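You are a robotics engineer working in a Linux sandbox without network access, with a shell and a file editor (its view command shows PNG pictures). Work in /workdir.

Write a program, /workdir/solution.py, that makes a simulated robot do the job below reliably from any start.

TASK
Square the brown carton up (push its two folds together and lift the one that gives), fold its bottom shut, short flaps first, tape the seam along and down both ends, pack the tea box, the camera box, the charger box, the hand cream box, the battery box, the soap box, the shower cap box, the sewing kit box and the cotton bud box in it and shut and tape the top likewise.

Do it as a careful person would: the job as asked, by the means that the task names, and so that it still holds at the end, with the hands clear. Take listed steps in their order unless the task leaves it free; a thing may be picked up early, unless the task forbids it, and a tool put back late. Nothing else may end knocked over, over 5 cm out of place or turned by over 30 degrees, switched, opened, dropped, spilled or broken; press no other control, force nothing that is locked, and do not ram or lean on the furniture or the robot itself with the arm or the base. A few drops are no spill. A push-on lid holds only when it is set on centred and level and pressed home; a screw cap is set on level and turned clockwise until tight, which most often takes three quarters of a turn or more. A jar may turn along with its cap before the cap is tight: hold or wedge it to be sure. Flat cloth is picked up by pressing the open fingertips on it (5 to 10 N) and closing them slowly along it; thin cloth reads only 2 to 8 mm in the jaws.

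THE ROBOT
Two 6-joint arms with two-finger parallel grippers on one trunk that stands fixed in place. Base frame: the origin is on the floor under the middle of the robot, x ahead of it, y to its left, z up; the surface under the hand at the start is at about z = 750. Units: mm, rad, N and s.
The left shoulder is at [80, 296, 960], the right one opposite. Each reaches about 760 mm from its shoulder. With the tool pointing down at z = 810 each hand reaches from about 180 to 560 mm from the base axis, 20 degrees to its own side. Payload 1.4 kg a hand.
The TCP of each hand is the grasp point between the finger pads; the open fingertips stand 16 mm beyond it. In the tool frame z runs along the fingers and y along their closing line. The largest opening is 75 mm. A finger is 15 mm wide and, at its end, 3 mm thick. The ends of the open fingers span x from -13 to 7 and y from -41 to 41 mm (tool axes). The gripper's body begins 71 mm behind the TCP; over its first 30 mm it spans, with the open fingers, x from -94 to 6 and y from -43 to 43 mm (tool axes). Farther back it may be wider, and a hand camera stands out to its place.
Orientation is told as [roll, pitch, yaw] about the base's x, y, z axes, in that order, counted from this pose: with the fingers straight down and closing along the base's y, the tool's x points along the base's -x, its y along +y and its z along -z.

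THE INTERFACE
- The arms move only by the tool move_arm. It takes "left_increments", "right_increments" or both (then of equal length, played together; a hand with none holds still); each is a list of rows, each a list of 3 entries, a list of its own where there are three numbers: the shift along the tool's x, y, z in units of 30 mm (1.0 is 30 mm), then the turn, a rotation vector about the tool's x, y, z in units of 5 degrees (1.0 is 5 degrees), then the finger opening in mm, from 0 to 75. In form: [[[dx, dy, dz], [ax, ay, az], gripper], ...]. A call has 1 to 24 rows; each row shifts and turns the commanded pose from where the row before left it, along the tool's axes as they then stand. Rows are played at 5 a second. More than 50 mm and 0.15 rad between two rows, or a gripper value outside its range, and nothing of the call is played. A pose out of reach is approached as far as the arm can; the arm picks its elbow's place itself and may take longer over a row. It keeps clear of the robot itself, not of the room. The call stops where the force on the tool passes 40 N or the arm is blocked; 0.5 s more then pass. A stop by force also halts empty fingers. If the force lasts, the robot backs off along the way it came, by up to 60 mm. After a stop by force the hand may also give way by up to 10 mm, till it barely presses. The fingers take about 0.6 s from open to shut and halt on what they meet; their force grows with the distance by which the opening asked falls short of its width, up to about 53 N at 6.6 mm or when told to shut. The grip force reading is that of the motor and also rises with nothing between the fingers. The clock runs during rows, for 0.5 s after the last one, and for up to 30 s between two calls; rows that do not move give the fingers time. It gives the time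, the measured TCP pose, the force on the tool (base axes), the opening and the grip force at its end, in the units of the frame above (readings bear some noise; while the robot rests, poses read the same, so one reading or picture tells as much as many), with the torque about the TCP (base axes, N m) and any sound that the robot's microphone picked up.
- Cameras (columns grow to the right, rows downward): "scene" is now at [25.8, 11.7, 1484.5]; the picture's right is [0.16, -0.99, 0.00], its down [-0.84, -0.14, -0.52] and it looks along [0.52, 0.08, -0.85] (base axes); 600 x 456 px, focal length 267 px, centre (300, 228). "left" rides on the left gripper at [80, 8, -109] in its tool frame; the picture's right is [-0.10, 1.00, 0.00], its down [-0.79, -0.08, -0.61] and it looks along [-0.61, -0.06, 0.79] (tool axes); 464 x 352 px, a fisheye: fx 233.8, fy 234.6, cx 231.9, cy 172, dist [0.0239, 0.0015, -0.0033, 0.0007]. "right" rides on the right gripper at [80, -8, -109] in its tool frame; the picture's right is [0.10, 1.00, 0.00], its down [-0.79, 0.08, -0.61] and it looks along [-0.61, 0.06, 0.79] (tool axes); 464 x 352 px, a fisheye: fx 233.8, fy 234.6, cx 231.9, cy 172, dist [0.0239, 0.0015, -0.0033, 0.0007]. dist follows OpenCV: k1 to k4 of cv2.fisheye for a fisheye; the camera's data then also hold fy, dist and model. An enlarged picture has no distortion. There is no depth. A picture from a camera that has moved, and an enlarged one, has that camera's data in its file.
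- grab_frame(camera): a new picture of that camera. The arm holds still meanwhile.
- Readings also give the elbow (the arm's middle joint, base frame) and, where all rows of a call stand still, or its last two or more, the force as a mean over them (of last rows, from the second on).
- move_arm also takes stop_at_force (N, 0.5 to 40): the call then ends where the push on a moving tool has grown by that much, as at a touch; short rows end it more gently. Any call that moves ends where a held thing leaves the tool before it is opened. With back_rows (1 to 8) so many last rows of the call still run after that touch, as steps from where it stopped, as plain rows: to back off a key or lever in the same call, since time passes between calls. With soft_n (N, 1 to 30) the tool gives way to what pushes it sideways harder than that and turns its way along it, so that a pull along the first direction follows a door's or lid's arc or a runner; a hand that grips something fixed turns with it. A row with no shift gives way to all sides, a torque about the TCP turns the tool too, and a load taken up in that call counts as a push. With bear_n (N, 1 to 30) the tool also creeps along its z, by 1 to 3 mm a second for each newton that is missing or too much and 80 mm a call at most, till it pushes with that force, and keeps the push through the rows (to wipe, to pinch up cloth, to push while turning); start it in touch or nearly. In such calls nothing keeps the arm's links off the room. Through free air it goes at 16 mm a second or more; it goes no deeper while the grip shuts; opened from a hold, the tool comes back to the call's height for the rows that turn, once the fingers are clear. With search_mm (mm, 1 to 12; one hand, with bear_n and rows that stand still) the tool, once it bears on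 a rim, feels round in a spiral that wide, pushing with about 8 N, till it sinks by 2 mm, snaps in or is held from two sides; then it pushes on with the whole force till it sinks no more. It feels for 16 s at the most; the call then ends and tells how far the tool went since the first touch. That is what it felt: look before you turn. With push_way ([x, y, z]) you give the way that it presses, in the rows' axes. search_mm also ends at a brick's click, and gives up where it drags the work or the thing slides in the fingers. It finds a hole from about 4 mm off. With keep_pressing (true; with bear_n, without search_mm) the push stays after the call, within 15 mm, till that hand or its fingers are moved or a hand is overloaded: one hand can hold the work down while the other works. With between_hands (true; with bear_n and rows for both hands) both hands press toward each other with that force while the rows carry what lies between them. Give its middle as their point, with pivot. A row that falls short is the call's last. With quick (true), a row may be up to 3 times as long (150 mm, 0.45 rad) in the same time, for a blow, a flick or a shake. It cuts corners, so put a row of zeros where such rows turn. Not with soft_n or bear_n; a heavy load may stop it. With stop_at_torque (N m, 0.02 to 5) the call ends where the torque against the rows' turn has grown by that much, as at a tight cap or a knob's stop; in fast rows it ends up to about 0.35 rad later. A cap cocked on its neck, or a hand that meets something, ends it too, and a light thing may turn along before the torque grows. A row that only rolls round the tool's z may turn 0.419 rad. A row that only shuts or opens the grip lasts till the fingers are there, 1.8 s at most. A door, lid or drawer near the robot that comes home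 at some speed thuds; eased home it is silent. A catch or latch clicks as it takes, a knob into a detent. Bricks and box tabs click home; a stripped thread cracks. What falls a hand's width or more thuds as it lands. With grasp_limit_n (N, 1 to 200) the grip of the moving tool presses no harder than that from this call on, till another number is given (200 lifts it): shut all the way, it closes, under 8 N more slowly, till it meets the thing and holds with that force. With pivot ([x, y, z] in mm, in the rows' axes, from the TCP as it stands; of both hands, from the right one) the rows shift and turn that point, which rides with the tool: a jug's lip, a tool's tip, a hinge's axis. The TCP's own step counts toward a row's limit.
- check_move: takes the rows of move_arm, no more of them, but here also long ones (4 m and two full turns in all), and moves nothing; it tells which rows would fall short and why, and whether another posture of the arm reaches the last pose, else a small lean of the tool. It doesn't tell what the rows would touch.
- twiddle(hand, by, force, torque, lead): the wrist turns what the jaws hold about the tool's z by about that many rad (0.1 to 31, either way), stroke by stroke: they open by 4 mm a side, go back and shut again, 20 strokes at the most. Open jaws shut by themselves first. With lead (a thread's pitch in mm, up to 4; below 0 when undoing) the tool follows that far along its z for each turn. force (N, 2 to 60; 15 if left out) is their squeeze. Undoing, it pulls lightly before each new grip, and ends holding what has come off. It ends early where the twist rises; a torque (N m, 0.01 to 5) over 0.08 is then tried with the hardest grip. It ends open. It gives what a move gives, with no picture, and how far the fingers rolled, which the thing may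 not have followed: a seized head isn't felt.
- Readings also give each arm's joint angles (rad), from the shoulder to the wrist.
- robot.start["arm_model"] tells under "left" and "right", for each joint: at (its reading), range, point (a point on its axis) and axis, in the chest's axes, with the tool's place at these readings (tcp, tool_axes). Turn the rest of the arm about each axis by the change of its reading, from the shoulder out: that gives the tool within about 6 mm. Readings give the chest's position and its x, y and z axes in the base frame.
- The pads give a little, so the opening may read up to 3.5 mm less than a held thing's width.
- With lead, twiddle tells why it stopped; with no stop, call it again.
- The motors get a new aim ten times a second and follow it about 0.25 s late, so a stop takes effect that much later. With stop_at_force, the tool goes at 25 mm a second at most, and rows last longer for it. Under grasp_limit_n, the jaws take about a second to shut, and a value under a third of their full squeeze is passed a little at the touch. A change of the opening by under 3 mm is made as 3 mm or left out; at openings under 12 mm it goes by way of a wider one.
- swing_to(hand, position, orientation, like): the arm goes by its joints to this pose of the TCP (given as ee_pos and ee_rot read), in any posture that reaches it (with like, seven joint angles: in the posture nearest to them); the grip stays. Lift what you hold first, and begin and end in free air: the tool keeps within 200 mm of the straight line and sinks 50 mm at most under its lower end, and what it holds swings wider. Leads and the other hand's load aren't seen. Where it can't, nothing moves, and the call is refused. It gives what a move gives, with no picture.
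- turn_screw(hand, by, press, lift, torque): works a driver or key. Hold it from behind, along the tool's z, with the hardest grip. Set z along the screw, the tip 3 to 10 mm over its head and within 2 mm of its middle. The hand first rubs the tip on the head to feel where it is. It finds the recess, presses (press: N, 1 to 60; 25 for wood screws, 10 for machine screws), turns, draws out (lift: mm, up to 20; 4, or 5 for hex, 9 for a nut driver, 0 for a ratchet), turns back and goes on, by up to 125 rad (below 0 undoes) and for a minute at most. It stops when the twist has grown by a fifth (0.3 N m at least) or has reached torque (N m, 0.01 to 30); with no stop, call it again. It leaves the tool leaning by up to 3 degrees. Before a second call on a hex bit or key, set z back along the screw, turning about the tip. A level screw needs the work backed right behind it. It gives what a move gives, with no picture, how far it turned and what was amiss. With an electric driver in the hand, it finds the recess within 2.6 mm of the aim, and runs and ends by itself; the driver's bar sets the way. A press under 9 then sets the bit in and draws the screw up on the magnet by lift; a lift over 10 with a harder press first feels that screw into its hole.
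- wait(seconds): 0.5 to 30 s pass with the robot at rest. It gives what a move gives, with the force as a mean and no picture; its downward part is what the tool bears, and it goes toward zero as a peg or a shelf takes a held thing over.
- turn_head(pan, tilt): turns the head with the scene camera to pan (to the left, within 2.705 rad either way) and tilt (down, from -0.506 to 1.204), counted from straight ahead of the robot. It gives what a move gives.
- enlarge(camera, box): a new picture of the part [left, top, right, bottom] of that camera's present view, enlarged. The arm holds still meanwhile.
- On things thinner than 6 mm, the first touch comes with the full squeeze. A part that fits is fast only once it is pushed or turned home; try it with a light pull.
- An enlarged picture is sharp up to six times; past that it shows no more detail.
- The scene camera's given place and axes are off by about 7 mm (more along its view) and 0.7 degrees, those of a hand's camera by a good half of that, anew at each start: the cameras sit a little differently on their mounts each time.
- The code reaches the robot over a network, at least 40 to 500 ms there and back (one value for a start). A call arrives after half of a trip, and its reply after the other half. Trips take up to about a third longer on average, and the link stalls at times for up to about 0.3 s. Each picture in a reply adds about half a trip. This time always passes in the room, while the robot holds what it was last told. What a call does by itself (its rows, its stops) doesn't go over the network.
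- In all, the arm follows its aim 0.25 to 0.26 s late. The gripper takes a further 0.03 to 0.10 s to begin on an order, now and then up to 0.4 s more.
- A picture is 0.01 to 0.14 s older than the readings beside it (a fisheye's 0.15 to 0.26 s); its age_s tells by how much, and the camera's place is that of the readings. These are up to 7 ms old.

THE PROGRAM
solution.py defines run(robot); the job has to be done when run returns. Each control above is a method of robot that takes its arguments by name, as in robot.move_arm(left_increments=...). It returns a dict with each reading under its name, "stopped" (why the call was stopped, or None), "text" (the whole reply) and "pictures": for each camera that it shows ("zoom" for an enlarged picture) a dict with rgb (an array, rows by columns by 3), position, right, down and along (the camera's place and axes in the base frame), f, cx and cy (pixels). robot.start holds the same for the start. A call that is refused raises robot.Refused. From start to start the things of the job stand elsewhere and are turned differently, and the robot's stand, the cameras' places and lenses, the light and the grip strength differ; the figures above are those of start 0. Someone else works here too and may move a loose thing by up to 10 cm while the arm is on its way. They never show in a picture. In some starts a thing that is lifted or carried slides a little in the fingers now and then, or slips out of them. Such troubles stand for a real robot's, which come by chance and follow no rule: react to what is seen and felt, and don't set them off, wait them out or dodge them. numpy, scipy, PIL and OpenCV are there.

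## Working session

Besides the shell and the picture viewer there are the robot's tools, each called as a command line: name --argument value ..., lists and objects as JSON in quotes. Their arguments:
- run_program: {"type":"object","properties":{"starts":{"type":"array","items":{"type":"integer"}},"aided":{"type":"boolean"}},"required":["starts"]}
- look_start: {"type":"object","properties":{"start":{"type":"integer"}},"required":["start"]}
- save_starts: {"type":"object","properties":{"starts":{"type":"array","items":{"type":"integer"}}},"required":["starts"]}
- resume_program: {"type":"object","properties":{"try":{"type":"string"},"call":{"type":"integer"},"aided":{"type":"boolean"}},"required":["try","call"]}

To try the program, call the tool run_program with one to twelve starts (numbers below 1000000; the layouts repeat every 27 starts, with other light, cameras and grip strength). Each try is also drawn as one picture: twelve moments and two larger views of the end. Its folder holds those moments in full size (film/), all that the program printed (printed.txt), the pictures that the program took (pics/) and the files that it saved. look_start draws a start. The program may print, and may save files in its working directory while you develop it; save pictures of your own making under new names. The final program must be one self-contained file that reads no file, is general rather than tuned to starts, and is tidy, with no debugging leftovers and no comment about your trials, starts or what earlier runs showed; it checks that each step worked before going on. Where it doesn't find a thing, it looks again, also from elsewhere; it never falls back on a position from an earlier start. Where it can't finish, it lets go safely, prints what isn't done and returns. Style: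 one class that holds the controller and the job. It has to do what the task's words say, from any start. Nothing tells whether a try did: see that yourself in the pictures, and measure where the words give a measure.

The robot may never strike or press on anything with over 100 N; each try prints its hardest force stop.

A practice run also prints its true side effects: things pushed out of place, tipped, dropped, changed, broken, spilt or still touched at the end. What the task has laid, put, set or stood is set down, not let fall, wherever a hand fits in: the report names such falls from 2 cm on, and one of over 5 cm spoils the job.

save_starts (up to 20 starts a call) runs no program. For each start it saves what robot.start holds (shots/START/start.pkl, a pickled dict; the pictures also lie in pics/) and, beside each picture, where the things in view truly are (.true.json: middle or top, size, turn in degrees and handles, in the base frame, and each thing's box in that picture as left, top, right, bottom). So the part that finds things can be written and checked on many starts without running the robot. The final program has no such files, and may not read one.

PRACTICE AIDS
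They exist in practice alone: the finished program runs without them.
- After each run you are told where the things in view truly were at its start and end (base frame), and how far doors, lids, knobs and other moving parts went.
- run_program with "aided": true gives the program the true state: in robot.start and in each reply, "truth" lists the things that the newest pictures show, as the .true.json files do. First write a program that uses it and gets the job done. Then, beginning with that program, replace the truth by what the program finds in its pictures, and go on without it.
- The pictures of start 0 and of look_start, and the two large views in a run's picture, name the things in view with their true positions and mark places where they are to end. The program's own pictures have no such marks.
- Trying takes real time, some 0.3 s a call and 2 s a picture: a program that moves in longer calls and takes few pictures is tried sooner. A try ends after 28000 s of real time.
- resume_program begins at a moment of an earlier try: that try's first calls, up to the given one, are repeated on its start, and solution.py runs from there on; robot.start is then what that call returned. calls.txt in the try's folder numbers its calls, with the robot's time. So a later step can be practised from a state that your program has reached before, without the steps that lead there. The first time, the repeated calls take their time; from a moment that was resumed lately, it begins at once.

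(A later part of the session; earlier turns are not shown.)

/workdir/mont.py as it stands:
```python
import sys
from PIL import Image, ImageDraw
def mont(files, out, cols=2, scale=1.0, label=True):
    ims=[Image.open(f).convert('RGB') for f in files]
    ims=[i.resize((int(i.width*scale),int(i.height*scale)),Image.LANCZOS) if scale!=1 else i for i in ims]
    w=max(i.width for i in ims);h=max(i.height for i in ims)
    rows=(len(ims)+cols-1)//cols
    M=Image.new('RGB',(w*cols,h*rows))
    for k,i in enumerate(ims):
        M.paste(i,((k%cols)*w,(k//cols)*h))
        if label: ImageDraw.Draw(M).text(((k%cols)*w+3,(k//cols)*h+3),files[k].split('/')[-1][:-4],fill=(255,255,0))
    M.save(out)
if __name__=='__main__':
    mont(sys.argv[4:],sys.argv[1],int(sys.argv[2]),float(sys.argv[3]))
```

run_program --starts '[1145,1146,1147,1148,1149,1150,1151,1152,1153,1154,1155,1156]'

```text
start 1145: the program ran to its end; ended at 1635 s after 780 calls; force stops 0; side effects: none; picture: runs/185_start1145/film.png
truly, at the start (base frame, mm): brown carton middle [410.0, -70.0, 752.0], turned -86.0 degrees; tea box middle [294.0, 290.0, 773.0], turned -95.0 degrees; brown carton inside top [366.0, -74.0, 838.0], turned -86.0 degrees; camera box middle [530.0, 272.0, 772.0], turned -121.0 degrees; charger box middle [417.0, 328.0, 767.0], turned -171.0 degrees; hand cream box middle [410.0, 152.0, 768.0], turned -94.0 degrees; battery box middle [641.0, -91.0, 764.0], turned 34.0 degrees; soap box middle [292.0, 92.0, 762.0], turned -94.0 degrees; shower cap box middle [646.0, 127.0, 762.0], turned -14.0 degrees; sewing kit box middle [595.0, 21.0, 760.0], turned -11.0 degrees; cotton bud box middle [624.0, -186.0, 761.0], turned -172.0 degrees; brown carton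 front bottom flap middle [317.0, -77.0, 752.0], turned to 0.0 degrees (shut 90.0, open 0.0); brown carton left bottom flap middle [318.0, -42.0, 759.0], turned to 0.0 degrees (shut 90.0, open 0.0); brown carton back bottom flap middle [329.0, -247.0, 762.0], turned to 0.0 degrees (shut 90.0, open 0.0); brown carton left wall middle [408.0, -35.0, 759.0], turned to 2.0 degrees (shut 90.0, open 0.0); brown carton back wall middle [423.0, -240.0, 762.0], turned to 178.0 degrees (shut 90.0, open 0.0)
truly, at the end (base frame, mm): brown carton middle [550.0, -124.0, 802.0], turned -62.0 degrees; cotton bud box middle [437.0, -205.0, 820.0], turned 121.0 degrees; brown carton back top flap middle [438.0, -190.0, 853.0], turned to 89.8 degrees (shut 90.0, open 0.0); brown carton back wall middle [400.0, -210.0, 802.0], turned to 91.8 degrees (shut 90.0, open 0.0); brown carton right top flap middle [511.0, -237.0, 849.0], turned to 90.0 degrees (shut 90.0, open 0.0); brown carton right wall middle [533.0, -275.0, 802.0], turned to 88.2 degrees (shut 90.0, open 0.0); brown carton left top flap middle [439.0, -97.0, 849.0], turned to 90.0 degrees (shut 90.0, open 0.0); brown carton front top flap middle [512.0, -144.0, 853.0], turned to 90.3 degrees (shut 90.0, open 0.0); brown carton left wall middle [417.0, -60.0, 802.0], turned to 88.2 degrees (shut 90.0, open 0.0); blue tape gun middle [557.0, -481.0, 779.0], turned -8.0 degrees
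truly, parts that move: brown carton front bottom flap turns from 90 (shut) to 0 (open) degrees: 0 at the start, -1.5 to 90.1 on the way, 90 at the end; brown carton left bottom flap turns from 90 (shut) to 0 (open) degrees: 0 at the start, -3.4 to 105.1 on the way, 89.7 at the end; brown carton back bottom flap turns from 90 (shut) to 0 (open) degrees: 0 at the start, -1.5 to 90.3 on the way, 90 at the end; brown carton left wall turns from 90 (shut) to 0 (open) degrees: 2 at the start, 2 to 121.9 on the way, 88.2 at the end; brown carton back wall turns from 90 (shut) to 0 (open) degrees: 178 at the start, 58.1 to 178 on the way, 91.8 at the end; brown carton back top flap turns from 90 (shut) to 0 (open) degrees: 0 at the start, -9.1 to 89.9 on the way, 89.8 at the end; brown carton left top flap turns from 90 (shut) to 0 (open) degrees: 0 at the start, -40.2 to 101.1 on the way, 90 at the end; brown carton front top flap turns from 90 (shut) to 0 (open) degrees: 0 at the start, -1.5 to 90.3 on the way, 90.3 at the end
Trouble: the camera box does not go down in the carton
The carton is packed and taped.

start 1146: the program ran to its end; ended at 1599 s after 809 calls; force stops 0; side effects: none; picture: runs/185_start1146/film.png
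truly, at the start (base frame, mm): brown carton middle [389.0, -138.0, 752.0], turned -95.0 degrees; tea box middle [466.0, 114.0, 773.0], turned 67.0 degrees; brown carton inside top [345.0, -134.0, 838.0], turned -95.0 degrees; camera box middle [637.0, 215.0, 772.0], turned 79.0 degrees; charger box middle [560.0, 106.0, 767.0], turned -64.0 degrees; hand cream box middle [633.0, 0.0, 768.0], turned 171.0 degrees; battery box middle [612.0, -67.0, 764.0], turned -8.0 degrees; soap box middle [328.0, 126.0, 762.0], turned -68.0 degrees; shower cap box middle [566.0, -294.0, 762.0], turned 160.0 degrees; sewing kit box middle [314.0, 276.0, 760.0], turned -55.0 degrees; cotton bud box middle [630.0, -161.0, 761.0], turned 120.0 degrees; brown carton left bottom flap middle [303.0, -95.0, 759.0], turned to 0.0 degrees (shut 90.0, open 0.0); brown carton front bottom flap middle [296.0, -130.0, 752.0], turned to 0.0 degrees (shut 90.0, open 0.0); brown carton left wall middle [392.0, -103.0, 759.0], turned to 2.0 degrees (shut 90.0, open 0.0); brown carton back bottom flap middle [281.0, -299.0, 762.0], turned to 0.0 degrees (shut 90.0, open 0.0); brown carton back wall middle [375.0, -307.0, 762.0], turned to 178.0 degrees (shut 90.0, open 0.0)
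truly, at the end (base frame, mm): brown carton middle [528.0, -123.0, 802.0], turned -55.0 degrees; cotton bud box middle [437.0, -213.0, 820.0], turned 126.0 degrees; brown carton back top flap middle [424.0, -202.0, 853.0], turned to 90.2 degrees (shut 90.0, open 0.0); brown carton back wall middle [388.0, -226.0, 802.0], turned to 91.7 degrees (shut 90.0, open 0.0); brown carton right top flap middle [502.0, -240.0, 849.0], turned to 90.0 degrees (shut 90.0, open 0.0); brown carton left top flap middle [414.0, -110.0, 849.0], turned to 90.0 degrees (shut 90.0, open 0.0); brown carton front top flap middle [492.0, -148.0, 853.0], turned to 90.3 degrees (shut 90.0, open 0.0); brown carton right wall middle [528.0, -275.0, 802.0], turned to 88.3 degrees (shut 90.0, open 0.0); brown carton left wall middle [388.0, -75.0, 802.0], turned to 88.3 degrees (shut 90.0, open 0.0); blue tape gun middle [530.0, -528.0, 779.0], turned -15.0 degrees
truly, parts that move: brown carton left bottom flap turns from 90 (shut) to 0 (open) degrees: 0 at the start, -1.7 to 105.9 on the way, 89.7 at the end; brown carton front bottom flap turns from 90 (shut) to 0 (open) degrees: 0 at the start, -1.5 to 90.3 on the way, 90 at the end; brown carton left wall turns from 90 (shut) to 0 (open) degrees: 2 at the start, 2 to 122.5 on the way, 88.3 at the end; brown carton back bottom flap turns from 90 (shut) to 0 (open) degrees: 0 at the start, -0.2 to 90.3 on the way, 90 at the end; brown carton back wall turns from 90 (shut) to 0 (open) degrees: 178 at the start, 57.5 to 178 on the way, 91.7 at the end; brown carton back top flap turns from 90 (shut) to 0 (open) degrees: 0 at the start, -9.6 to 90.3 on the way, 90.2 at the end; brown carton left top flap turns from 90 (shut) to 0 (open) degrees: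 0 at the start, -38.6 to 101.1 on the way, 90 at the end; brown carton front top flap turns from 90 (shut) to 0 (open) degrees: 0 at the start, -0.5 to 90.3 on the way, 90.3 at the end
The carton is packed and taped.

start 1147: the program ran to its end; ended at 1585 s after 882 calls; force stops 1, the hardest at 40 N; side effects: none; picture: runs/185_start1147/film.png
truly, at the start (base frame, mm): tea box middle [410.0, 145.0, 773.0], turned 170.0 degrees; brown carton inside top [422.0, -104.0, 838.0], turned -86.0 degrees; camera box middle [523.0, 260.0, 772.0], turned 47.0 degrees; charger box middle [503.0, 86.0, 767.0], turned -92.0 degrees; hand cream box middle [716.0, -38.0, 768.0], turned -68.0 degrees; battery box middle [712.0, -209.0, 764.0], turned 175.0 degrees; soap box middle [703.0, 85.0, 762.0], turned 47.0 degrees; sewing kit box middle [611.0, 91.0, 760.0], turned -8.0 degrees; cotton bud box middle [692.0, -333.0, 761.0], turned -129.0 degrees; brown carton left bottom flap middle [374.0, -72.0, 759.0], turned to 0.0 degrees (shut 90.0, open 0.0); brown carton front bottom flap middle [372.0, -107.0, 752.0], turned to 0.0 degrees (shut 90.0, open 0.0); brown carton back bottom flap middle [384.0, -277.0, 762.0], turned to 0.0 degrees (shut 90.0, open 0.0); brown carton left wall middle [464.0, -66.0, 759.0], turned to 2.0 degrees (shut 90.0, open 0.0); brown carton back wall middle [477.0, -270.0, 762.0], turned to 178.0 degrees (shut 90.0, open 0.0); brown carton left top flap middle [554.0, -60.0, 759.0], turned to 0.0 degrees (shut 90.0, open 0.0); brown carton front top flap middle [560.0, -94.0, 752.0], turned to 0.0 degrees (shut 90.0, open 0.0)
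truly, at the end (base frame, mm): brown carton middle [539.0, -113.0, 802.0], turned -62.0 degrees; cotton bud box middle [440.0, -187.0, 820.0], turned 120.0 degrees; brown carton back top flap middle [425.0, -177.0, 853.0], turned to 90.0 degrees (shut 90.0, open 0.0); brown carton back wall middle [387.0, -198.0, 802.0], turned to 90.8 degrees (shut 90.0, open 0.0); brown carton right top flap middle [499.0, -225.0, 849.0], turned to 90.0 degrees (shut 90.0, open 0.0); brown carton right wall middle [520.0, -263.0, 802.0], turned to 89.2 degrees (shut 90.0, open 0.0); brown carton front top flap middle [501.0, -134.0, 853.0], turned to 90.3 degrees (shut 90.0, open 0.0); brown carton left top flap middle [426.0, -86.0, 849.0], turned to 90.0 degrees (shut 90.0, open 0.0); brown carton left wall middle [405.0, -48.0, 802.0], turned to 89.2 degrees (shut 90.0, open 0.0); blue tape gun middle [580.0, -532.0, 779.0], turned -24.0 degrees
truly, parts that move: brown carton left bottom flap turns from 90 (shut) to 0 (open) degrees: 0 at the start, -2.4 to 105.2 on the way, 89.7 at the end; brown carton front bottom flap turns from 90 (shut) to 0 (open) degrees: 0 at the start, -1.5 to 90.2 on the way, 90 at the end; brown carton back bottom flap turns from 90 (shut) to 0 (open) degrees: 0 at the start, -1.1 to 90.3 on the way, 90 at the end; brown carton left wall turns from 90 (shut) to 0 (open) degrees: 2 at the start, 2 to 120.1 on the way, 89.2 at the end; brown carton back wall turns from 90 (shut) to 0 (open) degrees: 178 at the start, 59.9 to 178 on the way, 90.8 at the end; brown carton left top flap turns from 90 (shut) to 0 (open) degrees: 0 at the start, -39.3 to 101.1 on the way, 90 at the end; brown carton front top flap turns from 90 (shut) to 0 (open) degrees: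 0 at the start, -1 to 90.3 on the way, 90.3 at the end; brown carton back top flap turns from 90 (shut) to 0 (open) degrees: 0 at the start, -8.9 to 90.1 on the way, 90 at the end
The carton is packed and taped.

start 1148: the program ran to its end; ended at 1297 s after 713 calls; force stops 0; side effects: none; picture: runs/185_start1148/film.png
truly, at the start (base frame, mm): tea box middle [363.0, 315.0, 773.0], turned 84.0 degrees; brown carton inside top [370.0, 12.0, 838.0], turned -100.0 degrees; camera box middle [443.0, 364.0, 772.0], turned 76.0 degrees; charger box middle [278.0, 334.0, 767.0], turned 1.0 degrees; hand cream box middle [618.0, 69.0, 768.0], turned -91.0 degrees; battery box middle [572.0, 181.0, 764.0], turned 122.0 degrees; soap box middle [355.0, 195.0, 762.0], turned -134.0 degrees; shower cap box middle [615.0, -88.0, 762.0], turned -18.0 degrees; sewing kit box middle [501.0, 261.0, 760.0], turned 177.0 degrees; cotton bud box middle [607.0, -196.0, 761.0], turned -65.0 degrees; brown carton back bottom flap middle [292.0, -147.0, 762.0], turned to 0.0 degrees (shut 90.0, open 0.0); brown carton front bottom flap middle [321.0, 20.0, 752.0], turned to 0.0 degrees (shut 90.0, open 0.0); brown carton left bottom flap middle [331.0, 54.0, 759.0], turned to 0.0 degrees (shut 90.0, open 0.0); brown carton back wall middle [385.0, -163.0, 762.0], turned to 178.0 degrees (shut 90.0, open 0.0); brown carton left wall middle [420.0, 39.0, 759.0], turned to 2.0 degrees (shut 90.0, open 0.0); brown carton back top flap middle [477.0, -179.0, 762.0], turned to 0.0 degrees (shut 90.0, open 0.0)
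truly, at the end (base frame, mm): brown carton middle [518.0, -103.0, 802.0], turned -57.0 degrees; cotton bud box middle [434.0, -181.0, 820.0], turned -53.0 degrees; brown carton back top flap middle [412.0, -178.0, 853.0], turned to 89.8 degrees (shut 90.0, open 0.0); brown carton back wall middle [376.0, -202.0, 802.0], turned to 92.0 degrees (shut 90.0, open 0.0); brown carton right top flap middle [489.0, -219.0, 849.0], turned to 90.0 degrees (shut 90.0, open 0.0); brown carton right wall middle [513.0, -255.0, 802.0], turned to 88.0 degrees (shut 90.0, open 0.0); brown carton left top flap middle [405.0, -86.0, 849.0], turned to 90.0 degrees (shut 90.0, open 0.0); brown carton front top flap middle [482.0, -126.0, 853.0], turned to 90.3 degrees (shut 90.0, open 0.0); blue tape gun middle [494.0, -402.0, 779.0], turned 24.0 degrees; brown carton left wall middle [381.0, -50.0, 802.0], turned to 88.0 degrees (shut 90.0, open 0.0)
truly, parts that move: brown carton back bottom flap turns from 90 (shut) to 0 (open) degrees: 0 at the start, -1.4 to 90.3 on the way, 90 at the end; brown carton front bottom flap turns from 90 (shut) to 0 (open) degrees: 0 at the start, -1.5 to 89.8 on the way, 89.8 at the end; brown carton left bottom flap turns from 90 (shut) to 0 (open) degrees: 0 at the start, -3.5 to 104.8 on the way, 89.7 at the end; brown carton back wall turns from 90 (shut) to 0 (open) degrees: 178 at the start, 57.4 to 178 on the way, 92 at the end; brown carton left wall turns from 90 (shut) to 0 (open) degrees: 2 at the start, 2 to 122.6 on the way, 88 at the end; brown carton back top flap turns from 90 (shut) to 0 (open) degrees: 0 at the start, -9.1 to 89.8 on the way, 89.8 at the end; brown carton left top flap turns from 90 (shut) to 0 (open) degrees: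 0 at the start, -40.6 to 101.1 on the way, 90 at the end; brown carton front top flap turns from 90 (shut) to 0 (open) degrees: 0 at the start, -0.8 to 90.3 on the way, 90.3 at the end
The carton is packed and taped.

start 1149: the program ran to its end; ended at 1158 s after 644 calls; force stops 0; side effects: none; picture: runs/185_start1149/film.png
truly, at the start (base frame, mm): tea box middle [327.0, 301.0, 773.0], turned -72.0 degrees; brown carton inside top [375.0, -10.0, 838.0], turned -90.0 degrees; camera box middle [403.0, 324.0, 772.0], turned -98.0 degrees; charger box middle [562.0, 194.0, 767.0], turned 129.0 degrees; hand cream box middle [585.0, 312.0, 768.0], turned -150.0 degrees; battery box middle [656.0, 132.0, 764.0], turned 98.0 degrees; soap box middle [320.0, 180.0, 762.0], turned -93.0 degrees; shower cap box middle [397.0, 166.0, 762.0], turned 23.0 degrees; sewing kit box middle [488.0, 339.0, 760.0], turned -134.0 degrees; cotton bud box middle [652.0, -198.0, 761.0], turned -147.0 degrees; brown carton front bottom flap middle [326.0, -10.0, 752.0], turned to 0.0 degrees (shut 90.0, open 0.0); brown carton back bottom flap middle [326.0, -180.0, 762.0], turned to 0.0 degrees (shut 90.0, open 0.0); brown carton left bottom flap middle [330.0, 25.0, 759.0], turned to 0.0 degrees (shut 90.0, open 0.0); brown carton back wall middle [420.0, -180.0, 762.0], turned to 178.0 degrees (shut 90.0, open 0.0); brown carton left wall middle [420.0, 25.0, 759.0], turned to 2.0 degrees (shut 90.0, open 0.0); brown carton front top flap middle [514.0, -10.0, 752.0], turned to 0.0 degrees (shut 90.0, open 0.0)
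truly, at the end (base frame, mm): brown carton middle [526.0, -106.0, 802.0], turned -57.0 degrees; cotton bud box middle [434.0, -196.0, 821.0], turned 125.0 degrees; brown carton back top flap middle [419.0, -181.0, 853.0], turned to 89.5 degrees (shut 90.0, open 0.0); brown carton back wall middle [383.0, -204.0, 802.0], turned to 91.8 degrees (shut 90.0, open 0.0); brown carton right top flap middle [496.0, -221.0, 849.0], turned to 90.0 degrees (shut 90.0, open 0.0); blue tape gun middle [454.0, -423.0, 779.0], turned 2.0 degrees; brown carton right wall middle [520.0, -257.0, 802.0], turned to 88.2 degrees (shut 90.0, open 0.0); brown carton left top flap middle [412.0, -88.0, 849.0], turned to 90.0 degrees (shut 90.0, open 0.0); brown carton front top flap middle [489.0, -129.0, 853.0], turned to 90.3 degrees (shut 90.0, open 0.0); brown carton left wall middle [388.0, -52.0, 802.0], turned to 88.2 degrees (shut 90.0, open 0.0)
truly, parts that move: brown carton front bottom flap turns from 90 (shut) to 0 (open) degrees: 0 at the start, -1.5 to 89.8 on the way, 89.8 at the end; brown carton back bottom flap turns from 90 (shut) to 0 (open) degrees: 0 at the start, -0.6 to 90.3 on the way, 90 at the end; brown carton left bottom flap turns from 90 (shut) to 0 (open) degrees: 0 at the start, -2.3 to 100 on the way, 89.7 at the end; brown carton back wall turns from 90 (shut) to 0 (open) degrees: 178 at the start, 55.2 to 178 on the way, 91.8 at the end; brown carton left wall turns from 90 (shut) to 0 (open) degrees: 2 at the start, 2 to 124.8 on the way, 88.2 at the end; brown carton front top flap turns from 90 (shut) to 0 (open) degrees: 0 at the start, -0.8 to 90.3 on the way, 90.3 at the end; brown carton back top flap turns from 90 (shut) to 0 (open) degrees: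 0 at the start, -5.1 to 89.5 on the way, 89.5 at the end; brown carton left top flap turns from 90 (shut) to 0 (open) degrees: 0 at the start, -39 to 101 on the way, 90 at the end
The carton is packed and taped.

start 1150: the program ran to its end; ended at 1554 s after 734 calls; force stops 1, the hardest at 40 N; side effects: none; picture: runs/185_start1150/film.png
truly, at the start (base frame, mm): tea box middle [373.0, 373.0, 773.0], turned -89.0 degrees; brown carton inside top [425.0, -10.0, 838.0], turned -90.0 degrees; camera box middle [375.0, 250.0, 772.0], turned -80.0 degrees; charger box middle [551.0, 303.0, 767.0], turned -11.0 degrees; hand cream box middle [717.0, 136.0, 768.0], turned -120.0 degrees; battery box middle [652.0, -204.0, 764.0], turned 109.0 degrees; soap box middle [382.0, 156.0, 762.0], turned -43.0 degrees; shower cap box middle [687.0, 2.0, 762.0], turned -43.0 degrees; sewing kit box middle [645.0, 179.0, 760.0], turned 84.0 degrees; cotton bud box middle [667.0, -90.0, 761.0], turned 59.0 degrees; brown carton left bottom flap middle [380.0, 25.0, 759.0], turned to 0.0 degrees (shut 90.0, open 0.0); brown carton front bottom flap middle [376.0, -10.0, 752.0], turned to 0.0 degrees (shut 90.0, open 0.0); brown carton left wall middle [470.0, 25.0, 759.0], turned to 2.0 degrees (shut 90.0, open 0.0); blue tape gun middle [489.0, -411.0, 779.0], turned 2.0 degrees; brown carton right bottom flap middle [380.0, -215.0, 755.0], turned to -0.0 degrees (shut 90.0, open 0.0); brown carton back bottom flap middle [376.0, -180.0, 762.0], turned to 0.0 degrees (shut 90.0, open 0.0)
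truly, at the end (base frame, mm): brown carton middle [535.0, -126.0, 802.0], turned -66.0 degrees; cotton bud box middle [435.0, -197.0, 821.0], turned -63.0 degrees; brown carton back top flap middle [419.0, -186.0, 853.0], turned to 89.8 degrees (shut 90.0, open 0.0); brown carton right top flap middle [489.0, -237.0, 849.0], turned to 89.9 degrees (shut 90.0, open 0.0); brown carton back wall middle [380.0, -203.0, 802.0], turned to 92.2 degrees (shut 90.0, open 0.0); brown carton right wall middle [508.0, -276.0, 802.0], turned to 87.8 degrees (shut 90.0, open 0.0); brown carton front top flap middle [496.0, -144.0, 853.0], turned to 90.2 degrees (shut 90.0, open 0.0); brown carton left top flap middle [427.0, -93.0, 849.0], turned to 89.9 degrees (shut 90.0, open 0.0); blue tape gun middle [495.0, -395.0, 779.0], turned -1.0 degrees; brown carton left wall middle [407.0, -54.0, 802.0], turned to 87.8 degrees (shut 90.0, open 0.0); brown carton left bottom flap middle [427.0, -93.0, 755.0], turned to 89.7 degrees (shut 90.0, open 0.0)
truly, parts that move: brown carton left bottom flap turns from 90 (shut) to 0 (open) degrees: 0 at the start, -3.3 to 108.7 on the way, 89.7 at the end; brown carton front bottom flap turns from 90 (shut) to 0 (open) degrees: 0 at the start, -1.5 to 89.9 on the way, 89.8 at the end; brown carton left wall turns from 90 (shut) to 0 (open) degrees: 2 at the start, 2 to 121.2 on the way, 87.8 at the end; brown carton right bottom flap turns from 90 (shut) to 0 (open) degrees: -0 at the start, -1.4 to 90 on the way, 89.7 at the end; brown carton back bottom flap turns from 90 (shut) to 0 (open) degrees: 0 at the start, -1.5 to 90.3 on the way, 90 at the end; brown carton back wall turns from 90 (shut) to 0 (open) degrees: 178 at the start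, 58.8 to 178 on the way, 92.2 at the end; brown carton back top flap turns from 90 (shut) to 0 (open) degrees: 0 at the start, -8.5 to 89.8 on the way, 89.8 at the end; brown carton left top flap turns from 90 (shut) to 0 (open) degrees: 0 at the start, -39.7 to 101.3 on the way, 89.9 at the end
Trouble: stopped in row 5 (right hand): the force on the tool passed its limit at 40 N (the readings are from after the stop)
The carton is packed and taped.

start 1151: the program ran to its end; ended at 1358 s after 676 calls; force stops 1, the hardest at 40 N; side effects: none; picture: runs/185_start1151/film.png
truly, at the start (base frame, mm): brown carton middle [327.0, -76.0, 752.0], turned -77.0 degrees; tea box middle [428.0, 352.0, 773.0], turned -170.0 degrees; brown carton inside top [283.0, -86.0, 838.0], turned -77.0 degrees; camera box middle [628.0, 203.0, 772.0], turned 87.0 degrees; charger box middle [351.0, 131.0, 767.0], turned 56.0 degrees; hand cream box middle [359.0, 213.0, 768.0], turned -2.0 degrees; battery box middle [556.0, -54.0, 764.0], turned 4.0 degrees; soap box middle [258.0, 203.0, 762.0], turned -45.0 degrees; shower cap box middle [583.0, 96.0, 762.0], turned -104.0 degrees; sewing kit box middle [502.0, 259.0, 760.0], turned 20.0 degrees; cotton bud box middle [570.0, -213.0, 761.0], turned -101.0 degrees; brown carton left bottom flap middle [231.0, -61.0, 759.0], turned to 0.0 degrees (shut 90.0, open 0.0); brown carton left wall middle [319.0, -42.0, 759.0], turned to 2.0 degrees (shut 90.0, open 0.0); brown carton front bottom flap middle [235.0, -97.0, 752.0], turned to 0.0 degrees (shut 90.0, open 0.0); brown carton left top flap middle [407.0, -22.0, 759.0], turned to 0.0 degrees (shut 90.0, open 0.0); brown carton front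 top flap middle [418.0, -55.0, 752.0], turned to 0.0 degrees (shut 90.0, open 0.0)
truly, at the end (base frame, mm): brown carton middle [538.0, -103.0, 802.0], turned -61.0 degrees; cotton bud box middle [442.0, -181.0, 821.0], turned 121.0 degrees; brown carton back top flap middle [426.0, -170.0, 853.0], turned to 89.8 degrees (shut 90.0, open 0.0); brown carton back wall middle [388.0, -191.0, 802.0], turned to 91.9 degrees (shut 90.0, open 0.0); brown carton right top flap middle [500.0, -217.0, 849.0], turned to 90.0 degrees (shut 90.0, open 0.0); brown carton right wall middle [522.0, -254.0, 802.0], turned to 88.1 degrees (shut 90.0, open 0.0); brown carton front top flap middle [500.0, -124.0, 853.0], turned to 90.3 degrees (shut 90.0, open 0.0); brown carton left top flap middle [427.0, -77.0, 849.0], turned to 90.0 degrees (shut 90.0, open 0.0); blue tape gun middle [515.0, -473.0, 779.0], turned 2.0 degrees; brown carton left wall middle [405.0, -40.0, 802.0], turned to 88.1 degrees (shut 90.0, open 0.0)
truly, parts that move: brown carton left bottom flap turns from 90 (shut) to 0 (open) degrees: 0 at the start, -2.2 to 104 on the way, 89.7 at the end; brown carton left wall turns from 90 (shut) to 0 (open) degrees: 2 at the start, 2 to 121.5 on the way, 88.1 at the end; brown carton front bottom flap turns from 90 (shut) to 0 (open) degrees: 0 at the start, -1.5 to 90 on the way, 90 at the end; brown carton left top flap turns from 90 (shut) to 0 (open) degrees: 0 at the start, -39.4 to 101.3 on the way, 90 at the end; brown carton front top flap turns from 90 (shut) to 0 (open) degrees: 0 at the start, -0.8 to 90.3 on the way, 90.3 at the end; brown carton back bottom flap turns from 90 (shut) to 0 (open) degrees: 0 at the start, -1.5 to 90.3 on the way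, 90 at the end; brown carton back wall turns from 90 (shut) to 0 (open) degrees: 178 at the start, 58.5 to 178 on the way, 91.9 at the end; brown carton back top flap turns from 90 (shut) to 0 (open) degrees: 0 at the start, -9.2 to 89.9 on the way, 89.8 at the end
The carton is packed and taped.

start 1152: the program ran to its end; ended at 1543 s after 808 calls; force stops 1, the hardest at 40 N; side effects: none; picture: runs/185_start1152/film.png
truly, at the start (base frame, mm): brown carton middle [439.0, -119.0, 752.0], turned -83.0 degrees; tea box middle [591.0, 178.0, 773.0], turned -53.0 degrees; brown carton inside top [395.0, -125.0, 838.0], turned -83.0 degrees; camera box middle [490.0, 66.0, 772.0], turned -126.0 degrees; charger box middle [603.0, 279.0, 767.0], turned -104.0 degrees; hand cream box middle [393.0, 282.0, 768.0], turned -67.0 degrees; battery box middle [748.0, 44.0, 764.0], turned -121.0 degrees; soap box middle [389.0, 100.0, 762.0], turned -180.0 degrees; shower cap box middle [646.0, -296.0, 762.0], turned 79.0 degrees; sewing kit box middle [626.0, -37.0, 760.0], turned 120.0 degrees; cotton bud box middle [711.0, -141.0, 761.0], turned 52.0 degrees; brown carton left bottom flap middle [345.0, -96.0, 759.0], turned to 0.0 degrees (shut 90.0, open 0.0); brown carton front bottom flap middle [346.0, -131.0, 752.0], turned to 0.0 degrees (shut 90.0, open 0.0); brown carton left wall middle [434.0, -84.0, 759.0], turned to 2.0 degrees (shut 90.0, open 0.0); brown carton back bottom flap middle [368.0, -300.0, 762.0], turned to 0.0 degrees (shut 90.0, open 0.0); brown carton back wall middle [461.0, -287.0, 762.0], turned to 178.0 degrees (shut 90.0, open 0.0)
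truly, at the end (base frame, mm): brown carton middle [533.0, -108.0, 802.0], turned -57.0 degrees; cotton bud box middle [437.0, -195.0, 821.0], turned -55.0 degrees; brown carton back top flap middle [427.0, -185.0, 853.0], turned to 90.0 degrees (shut 90.0, open 0.0); brown carton back wall middle [391.0, -208.0, 802.0], turned to 92.1 degrees (shut 90.0, open 0.0); brown carton right top flap middle [503.0, -225.0, 849.0], turned to 90.0 degrees (shut 90.0, open 0.0); brown carton left top flap middle [420.0, -92.0, 849.0], turned to 90.0 degrees (shut 90.0, open 0.0); brown carton right wall middle [528.0, -260.0, 802.0], turned to 87.9 degrees (shut 90.0, open 0.0); brown carton front top flap middle [497.0, -132.0, 853.0], turned to 90.3 degrees (shut 90.0, open 0.0); brown carton left wall middle [395.0, -56.0, 802.0], turned to 87.9 degrees (shut 90.0, open 0.0); brown carton left bottom flap middle [420.0, -92.0, 755.0], turned to 89.7 degrees (shut 90.0, open 0.0)
truly, parts that move: brown carton left bottom flap turns from 90 (shut) to 0 (open) degrees: 0 at the start, -1.6 to 101.1 on the way, 89.7 at the end; brown carton front bottom flap turns from 90 (shut) to 0 (open) degrees: 0 at the start, -1.5 to 90.3 on the way, 90 at the end; brown carton left wall turns from 90 (shut) to 0 (open) degrees: 2 at the start, 2 to 121.5 on the way, 87.9 at the end; brown carton back bottom flap turns from 90 (shut) to 0 (open) degrees: 0 at the start, -0.1 to 90.3 on the way, 90 at the end; brown carton back wall turns from 90 (shut) to 0 (open) degrees: 178 at the start, 58.5 to 178 on the way, 92.1 at the end; brown carton back top flap turns from 90 (shut) to 0 (open) degrees: 0 at the start, -8 to 90.1 on the way, 90 at the end; brown carton left top flap turns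 from 90 (shut) to 0 (open) degrees: 0 at the start, -39.4 to 100.9 on the way, 90 at the end; brown carton front top flap turns from 90 (shut) to 0 (open) degrees: 0 at the start, -0.7 to 90.3 on the way, 90.3 at the end
The carton is packed and taped.

start 1153: the program ran to its end; ended at 1370 s after 694 calls; force stops 0; side effects: none; picture: runs/185_start1153/film.png
truly, at the start (base frame, mm): tea box middle [424.0, 325.0, 773.0], turned 48.0 degrees; brown carton inside top [382.0, -64.0, 838.0], turned -102.0 degrees; camera box middle [494.0, 185.0, 772.0], turned 45.0 degrees; charger box middle [689.0, 220.0, 767.0], turned 2.0 degrees; hand cream box middle [286.0, 196.0, 768.0], turned -35.0 degrees; battery box middle [604.0, -171.0, 764.0], turned -89.0 degrees; soap box middle [407.0, 166.0, 762.0], turned -72.0 degrees; shower cap box middle [610.0, 88.0, 762.0], turned -48.0 degrees; sewing kit box middle [330.0, 377.0, 760.0], turned -116.0 degrees; cotton bud box middle [625.0, -44.0, 761.0], turned 80.0 degrees; brown carton left bottom flap middle [345.0, -20.0, 759.0], turned to 0.0 degrees (shut 90.0, open 0.0); brown carton right bottom flap middle [295.0, -255.0, 755.0], turned to -0.0 degrees (shut 90.0, open 0.0); brown carton right wall middle [383.0, -274.0, 755.0], turned to 2.0 degrees (shut 90.0, open 0.0); brown carton front bottom flap middle [334.0, -54.0, 752.0], turned to 0.0 degrees (shut 90.0, open 0.0); brown carton back bottom flap middle [299.0, -220.0, 762.0], turned to 0.0 degrees (shut 90.0, open 0.0); brown carton back wall middle [391.0, -240.0, 762.0], turned to 178.0 degrees (shut 90.0, open 0.0)
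truly, at the end (base frame, mm): brown carton middle [535.0, -111.0, 802.0], turned -57.0 degrees; cotton bud box middle [444.0, -199.0, 821.0], turned -54.0 degrees; brown carton back top flap middle [428.0, -185.0, 853.0], turned to 90.1 degrees (shut 90.0, open 0.0); brown carton back wall middle [391.0, -209.0, 802.0], turned to 91.3 degrees (shut 90.0, open 0.0); brown carton right top flap middle [505.0, -226.0, 849.0], turned to 90.0 degrees (shut 90.0, open 0.0); brown carton left top flap middle [421.0, -93.0, 849.0], turned to 90.0 degrees (shut 90.0, open 0.0); brown carton right wall middle [529.0, -262.0, 802.0], turned to 88.7 degrees (shut 90.0, open 0.0); brown carton front top flap middle [499.0, -135.0, 853.0], turned to 90.3 degrees (shut 90.0, open 0.0); brown carton left wall middle [397.0, -58.0, 802.0], turned to 88.7 degrees (shut 90.0, open 0.0); brown carton left bottom flap middle [421.0, -93.0, 755.0], turned to 89.7 degrees (shut 90.0, open 0.0); blue tape gun middle [566.0, -430.0, 779.0], turned -12.0 degrees; brown carton front bottom flap middle [499.0, -135.0, 752.0], turned to 90.0 degrees (shut 90.0, open 0.0)
truly, parts that move: brown carton left bottom flap turns from 90 (shut) to 0 (open) degrees: 0 at the start, -2.4 to 100.4 on the way, 89.7 at the end; brown carton right bottom flap turns from 90 (shut) to 0 (open) degrees: -0 at the start, -0.8 to 90 on the way, 89.7 at the end; brown carton right wall turns from 90 (shut) to 0 (open) degrees: 2 at the start, 2 to 88.7 on the way, 88.7 at the end; brown carton front bottom flap turns from 90 (shut) to 0 (open) degrees: 0 at the start, -1.5 to 90 on the way, 90 at the end; brown carton back bottom flap turns from 90 (shut) to 0 (open) degrees: 0 at the start, 0 to 90.3 on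 the way, 90 at the end; brown carton back wall turns from 90 (shut) to 0 (open) degrees: 178 at the start, 58.6 to 178 on the way, 91.3 at the end; brown carton back top flap turns from 90 (shut) to 0 (open) degrees: 0 at the start, -7.8 to 90.2 on the way, 90.1 at the end; brown carton left wall turns from 90 (shut) to 0 (open) degrees: 2 at the start, 2 to 121.4 on the way, 88.7 at the end
The carton is packed and taped.

start 1154: the program ran to its end; ended at 1371 s after 703 calls; force stops 0; side effects: none; picture: runs/185_start1154/film.png
truly, at the start (base frame, mm): tea box middle [369.0, 317.0, 773.0], turned 101.0 degrees; brown carton inside top [425.0, -10.0, 838.0], turned -90.0 degrees; camera box middle [476.0, 261.0, 772.0], turned -2.0 degrees; charger box middle [333.0, 227.0, 767.0], turned 172.0 degrees; hand cream box middle [350.0, 153.0, 768.0], turned 178.0 degrees; battery box middle [676.0, 197.0, 764.0], turned 39.0 degrees; soap box middle [585.0, 326.0, 762.0], turned 136.0 degrees; shower cap box middle [690.0, 93.0, 762.0], turned -117.0 degrees; sewing kit box middle [689.0, -19.0, 760.0], turned -143.0 degrees; cotton bud box middle [696.0, -194.0, 761.0], turned 53.0 degrees; brown carton front bottom flap middle [376.0, -10.0, 752.0], turned to 0.0 degrees (shut 90.0, open 0.0); brown carton back bottom flap middle [376.0, -180.0, 762.0], turned to 0.0 degrees (shut 90.0, open 0.0); brown carton left bottom flap middle [380.0, 25.0, 759.0], turned to 0.0 degrees (shut 90.0, open 0.0); brown carton back wall middle [470.0, -180.0, 762.0], turned to 178.0 degrees (shut 90.0, open 0.0); brown carton left wall middle [470.0, 25.0, 759.0], turned to 2.0 degrees (shut 90.0, open 0.0); brown carton front top flap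 middle [564.0, -10.0, 752.0], turned to 0.0 degrees (shut 90.0, open 0.0)
truly, at the end (base frame, mm): brown carton middle [510.0, -94.0, 802.0], turned -60.0 degrees; cotton bud box middle [421.0, -179.0, 821.0], turned -59.0 degrees; brown carton back top flap middle [400.0, -165.0, 853.0], turned to 90.1 degrees (shut 90.0, open 0.0); brown carton right top flap middle [475.0, -209.0, 849.0], turned to 90.0 degrees (shut 90.0, open 0.0); brown carton back wall middle [363.0, -187.0, 802.0], turned to 92.1 degrees (shut 90.0, open 0.0); brown carton right wall middle [498.0, -246.0, 802.0], turned to 87.9 degrees (shut 90.0, open 0.0); brown carton front top flap middle [473.0, -116.0, 853.0], turned to 90.3 degrees (shut 90.0, open 0.0); brown carton left top flap middle [398.0, -72.0, 849.0], turned to 90.0 degrees (shut 90.0, open 0.0); blue tape gun middle [491.0, -412.0, 779.0], turned 3.0 degrees; brown carton left wall middle [375.0, -36.0, 802.0], turned to 87.9 degrees (shut 90.0, open 0.0); brown carton left bottom flap middle [398.0, -72.0, 755.0], turned to 89.7 degrees (shut 90.0, open 0.0); brown carton front bottom flap middle [473.0, -116.0, 752.0], turned to 90.0 degrees (shut 90.0, open 0.0)
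truly, parts that move: brown carton front bottom flap turns from 90 (shut) to 0 (open) degrees: 0 at the start, -1.5 to 90 on the way, 90 at the end; brown carton back bottom flap turns from 90 (shut) to 0 (open) degrees: 0 at the start, -0.2 to 90.3 on the way, 90 at the end; brown carton left bottom flap turns from 90 (shut) to 0 (open) degrees: 0 at the start, -2.6 to 105.7 on the way, 89.7 at the end; brown carton back wall turns from 90 (shut) to 0 (open) degrees: 178 at the start, 56.5 to 178 on the way, 92.1 at the end; brown carton left wall turns from 90 (shut) to 0 (open) degrees: 2 at the start, 2 to 123.5 on the way, 87.9 at the end; brown carton front top flap turns from 90 (shut) to 0 (open) degrees: 0 at the start, -1.1 to 90.3 on the way, 90.3 at the end; brown carton back top flap turns from 90 (shut) to 0 (open) degrees: 0 at the start, -8 to 90.2 on the way, 90.1 at the end; brown carton left top flap turns from 90 (shut) to 0 (open) degrees: 0 at the start, -40.9 to 101.1 on the way, 90 at the end
The carton is packed and taped.

start 1155: the program ran to its end; ended at 1184 s after 665 calls; force stops 0; side effects: none; picture: runs/185_start1155/film.png
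truly, at the start (base frame, mm): brown carton middle [417.0, -58.0, 752.0], turned -82.0 degrees; tea box middle [387.0, 151.0, 773.0], turned 46.0 degrees; brown carton inside top [373.0, -65.0, 838.0], turned -82.0 degrees; camera box middle [353.0, 410.0, 772.0], turned -119.0 degrees; charger box middle [663.0, 209.0, 767.0], turned 72.0 degrees; hand cream box middle [324.0, 261.0, 768.0], turned -111.0 degrees; battery box middle [640.0, 33.0, 764.0], turned -81.0 degrees; soap box middle [537.0, 130.0, 762.0], turned -5.0 degrees; shower cap box middle [645.0, 117.0, 762.0], turned -38.0 degrees; sewing kit box middle [527.0, 242.0, 760.0], turned 43.0 degrees; cotton bud box middle [629.0, -47.0, 761.0], turned -16.0 degrees; brown carton left bottom flap middle [323.0, -36.0, 759.0], turned to 0.0 degrees (shut 90.0, open 0.0); brown carton front bottom flap middle [325.0, -72.0, 752.0], turned to 0.0 degrees (shut 90.0, open 0.0); brown carton left wall middle [412.0, -23.0, 759.0], turned to 2.0 degrees (shut 90.0, open 0.0); brown carton back bottom flap middle [349.0, -240.0, 762.0], turned to 0.0 degrees (shut 90.0, open 0.0); brown carton back wall middle [442.0, -226.0, 762.0], turned to 178.0 degrees (shut 90.0, open 0.0)
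truly, at the end (base frame, mm): brown carton middle [542.0, -111.0, 802.0], turned -59.0 degrees; cotton bud box middle [452.0, -200.0, 821.0], turned -55.0 degrees; brown carton back top flap middle [434.0, -184.0, 853.0], turned to 90.0 degrees (shut 90.0, open 0.0); brown carton back wall middle [397.0, -206.0, 802.0], turned to 92.3 degrees (shut 90.0, open 0.0); brown carton right top flap middle [509.0, -227.0, 849.0], turned to 90.0 degrees (shut 90.0, open 0.0); brown carton right wall middle [532.0, -263.0, 802.0], turned to 87.7 degrees (shut 90.0, open 0.0); blue tape gun middle [467.0, -447.0, 779.0], turned 19.0 degrees; brown carton left top flap middle [430.0, -90.0, 849.0], turned to 90.0 degrees (shut 90.0, open 0.0); brown carton front top flap middle [505.0, -133.0, 853.0], turned to 90.3 degrees (shut 90.0, open 0.0); brown carton left wall middle [407.0, -54.0, 802.0], turned to 87.7 degrees (shut 90.0, open 0.0)
truly, parts that move: brown carton left bottom flap turns from 90 (shut) to 0 (open) degrees: 0 at the start, -2.3 to 101.4 on the way, 89.7 at the end; brown carton front bottom flap turns from 90 (shut) to 0 (open) degrees: 0 at the start, -1.5 to 90.1 on the way, 90 at the end; brown carton left wall turns from 90 (shut) to 0 (open) degrees: 2 at the start, 2 to 124.1 on the way, 87.7 at the end; brown carton back bottom flap turns from 90 (shut) to 0 (open) degrees: 0 at the start, -0.6 to 90.3 on the way, 90 at the end; brown carton back wall turns from 90 (shut) to 0 (open) degrees: 178 at the start, 55.9 to 178 on the way, 92.3 at the end; brown carton back top flap turns from 90 (shut) to 0 (open) degrees: 0 at the start, -8.8 to 90.1 on the way, 90 at the end; brown carton left top flap turns from 90 (shut) to 0 (open) degrees: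 0 at the start, -40.2 to 100.5 on the way, 90 at the end; brown carton front top flap turns from 90 (shut) to 0 (open) degrees: 0 at the start, -1.2 to 90.3 on the way, 90.3 at the end
The carton is packed and taped.

start 1156: the program ran to its end; ended at 1275 s after 712 calls; force stops 0; side effects: none; picture: runs/185_start1156/film.png
truly, at the start (base frame, mm): brown carton middle [385.0, -122.0, 752.0], turned -80.0 degrees; tea box middle [367.0, 273.0, 773.0], turned -62.0 degrees; brown carton inside top [341.0, -129.0, 838.0], turned -80.0 degrees; camera box middle [404.0, 179.0, 772.0], turned -91.0 degrees; charger box middle [556.0, 131.0, 767.0], turned -167.0 degrees; hand cream box middle [624.0, 40.0, 768.0], turned -41.0 degrees; battery box middle [633.0, -158.0, 764.0], turned 13.0 degrees; soap box middle [508.0, 275.0, 762.0], turned 23.0 degrees; shower cap box middle [505.0, 48.0, 762.0], turned -38.0 degrees; sewing kit box middle [679.0, 161.0, 760.0], turned -157.0 degrees; cotton bud box middle [649.0, -322.0, 761.0], turned 80.0 degrees; brown carton back bottom flap middle [321.0, -305.0, 762.0], turned to 0.0 degrees (shut 90.0, open 0.0); brown carton front bottom flap middle [293.0, -137.0, 752.0], turned to 0.0 degrees (shut 90.0, open 0.0); brown carton back wall middle [414.0, -289.0, 762.0], turned to 178.0 degrees (shut 90.0, open 0.0); brown carton left bottom flap middle [291.0, -102.0, 759.0], turned to 0.0 degrees (shut 90.0, open 0.0); brown carton left wall middle [379.0, -87.0, 759.0], turned to 2.0 degrees (shut 90.0, open 0.0)
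truly, at the end (base frame, mm): brown carton middle [521.0, -101.0, 802.0], turned -57.0 degrees; cotton bud box middle [440.0, -197.0, 822.0], turned 125.0 degrees; brown carton back top flap middle [415.0, -177.0, 853.0], turned to 90.2 degrees (shut 90.0, open 0.0); brown carton back wall middle [378.0, -200.0, 802.0], turned to 92.1 degrees (shut 90.0, open 0.0); brown carton right top flap middle [491.0, -218.0, 849.0], turned to 90.0 degrees (shut 90.0, open 0.0); brown carton right wall middle [516.0, -253.0, 802.0], turned to 87.9 degrees (shut 90.0, open 0.0); brown carton left top flap middle [408.0, -84.0, 849.0], turned to 90.0 degrees (shut 90.0, open 0.0); brown carton front top flap middle [485.0, -125.0, 853.0], turned to 90.3 degrees (shut 90.0, open 0.0); blue tape gun middle [485.0, -494.0, 779.0], turned 8.0 degrees; brown carton left wall middle [384.0, -48.0, 802.0], turned to 87.9 degrees (shut 90.0, open 0.0); brown carton left bottom flap middle [408.0, -84.0, 755.0], turned to 89.7 degrees (shut 90.0, open 0.0)
truly, parts that move: brown carton back bottom flap turns from 90 (shut) to 0 (open) degrees: 0 at the start, -0.6 to 90.3 on the way, 90 at the end; brown carton front bottom flap turns from 90 (shut) to 0 (open) degrees: 0 at the start, -1.5 to 90.3 on the way, 90 at the end; brown carton back wall turns from 90 (shut) to 0 (open) degrees: 178 at the start, 58 to 178 on the way, 92.1 at the end; brown carton left bottom flap turns from 90 (shut) to 0 (open) degrees: 0 at the start, -1.7 to 103 on the way, 89.7 at the end; brown carton left wall turns from 90 (shut) to 0 (open) degrees: 2 at the start, 2 to 122 on the way, 87.9 at the end; brown carton back top flap turns from 90 (shut) to 0 (open) degrees: 0 at the start, -8.6 to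 90.3 on the way, 90.2 at the end; brown carton left top flap turns from 90 (shut) to 0 (open) degrees: 0 at the start, -38.3 to 101.1 on the way, 90 at the end; brown carton front top flap turns from 90 (shut) to 0 (open) degrees: 0 at the start, -0.8 to 90.3 on the way, 90.3 at the end
The carton is packed and taped.
```

```bash
cd /workdir; ls runs/185_start1145 runs/185_start1145/film; ls runs/185_start1145/pics | tail -8; cat ends.sh; python3 -c "
from PIL import Image; print(Image.open('runs/185_start1145/film.png').size)"
```

```text
runs/185_start1145:
calls.txt
film
film.png
pics
printed.txt
solution.py

runs/185_start1145/film:
00_0s.png
01_50s.png
02_97s.png
03_146s.png
04_231s.png
05_364s.png
06_568s.png
07_746s.png
08_919s.png
09_1080s.png
10_1334s.png
11_1635s.png
829_zoom.json
829_zoom.png
830_zoom.json
830_zoom.png
832_right.json
832_right.png
842_right.json
842_right.png
#!/bin/sh
# last zoom of every try of a run
cd /workdir; f=""; for d in runs/$1_*; do f="$f $(ls $d/pics/*_zoom.png | sort -t/ -k4 -n | tail -1)"; done; python3 mont.py tmp/a.png ${2:-4} ${3:-0.5} $f; echo $f | sed 's/runs\///g; s/pics\///g; s/_zoom.png//g'
(1280, 1000)
```

View /workdir/runs/185_start1145/film.png

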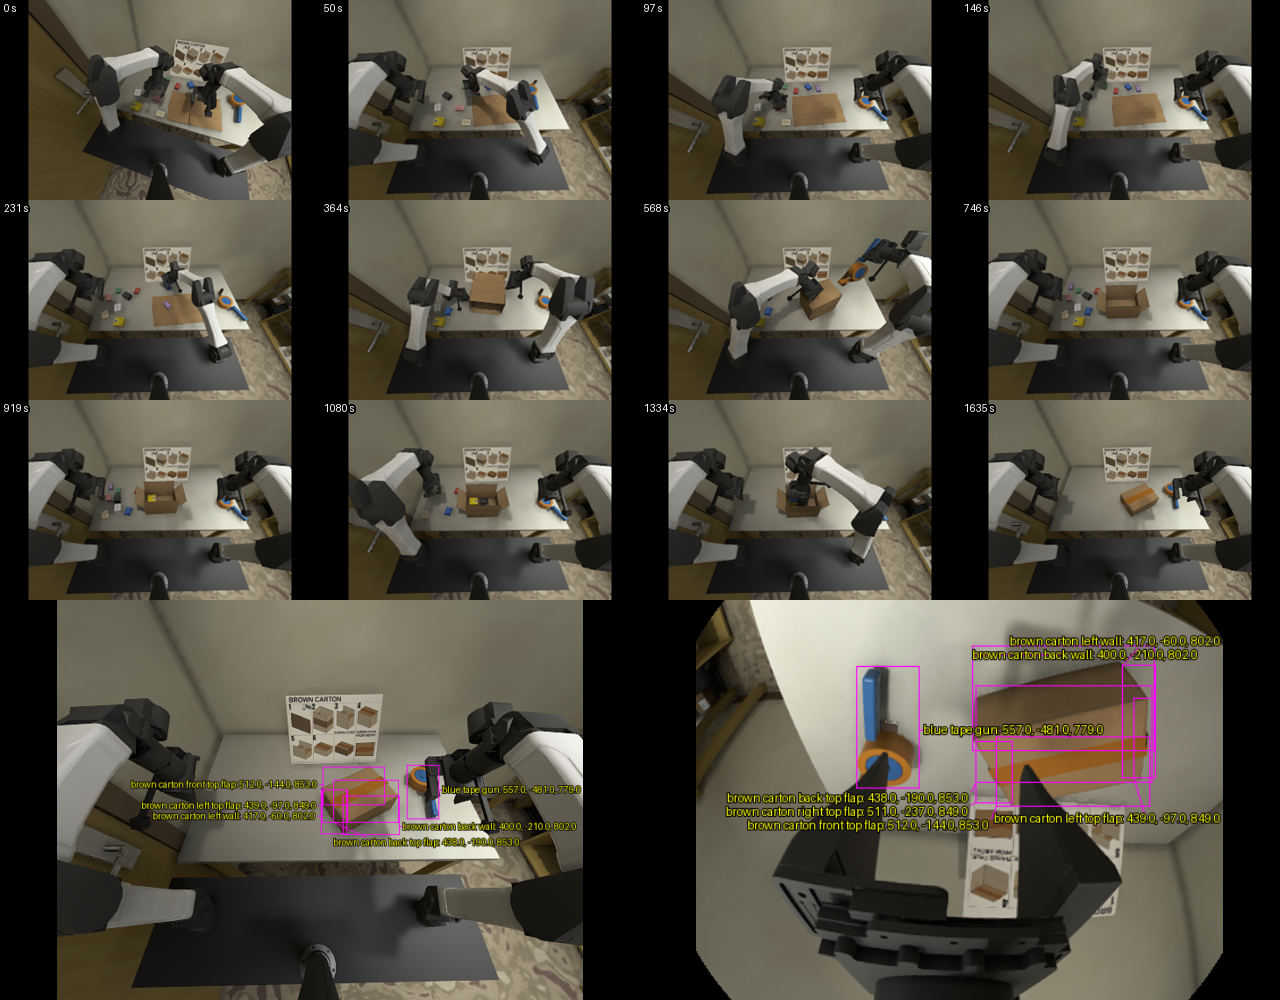

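```bash
cd /workdir && ./ends.sh 185 >/dev/null && cp tmp/a.png tmp/b.png && f=""; for d in runs/185_*; do f="$f $(ls $d/pics/*_right.png | sort -t/ -k4 -n | tail -1)"; done; python3 mont.py tmp/a.png 4 0.8 $f
```

```text
(no output)
```

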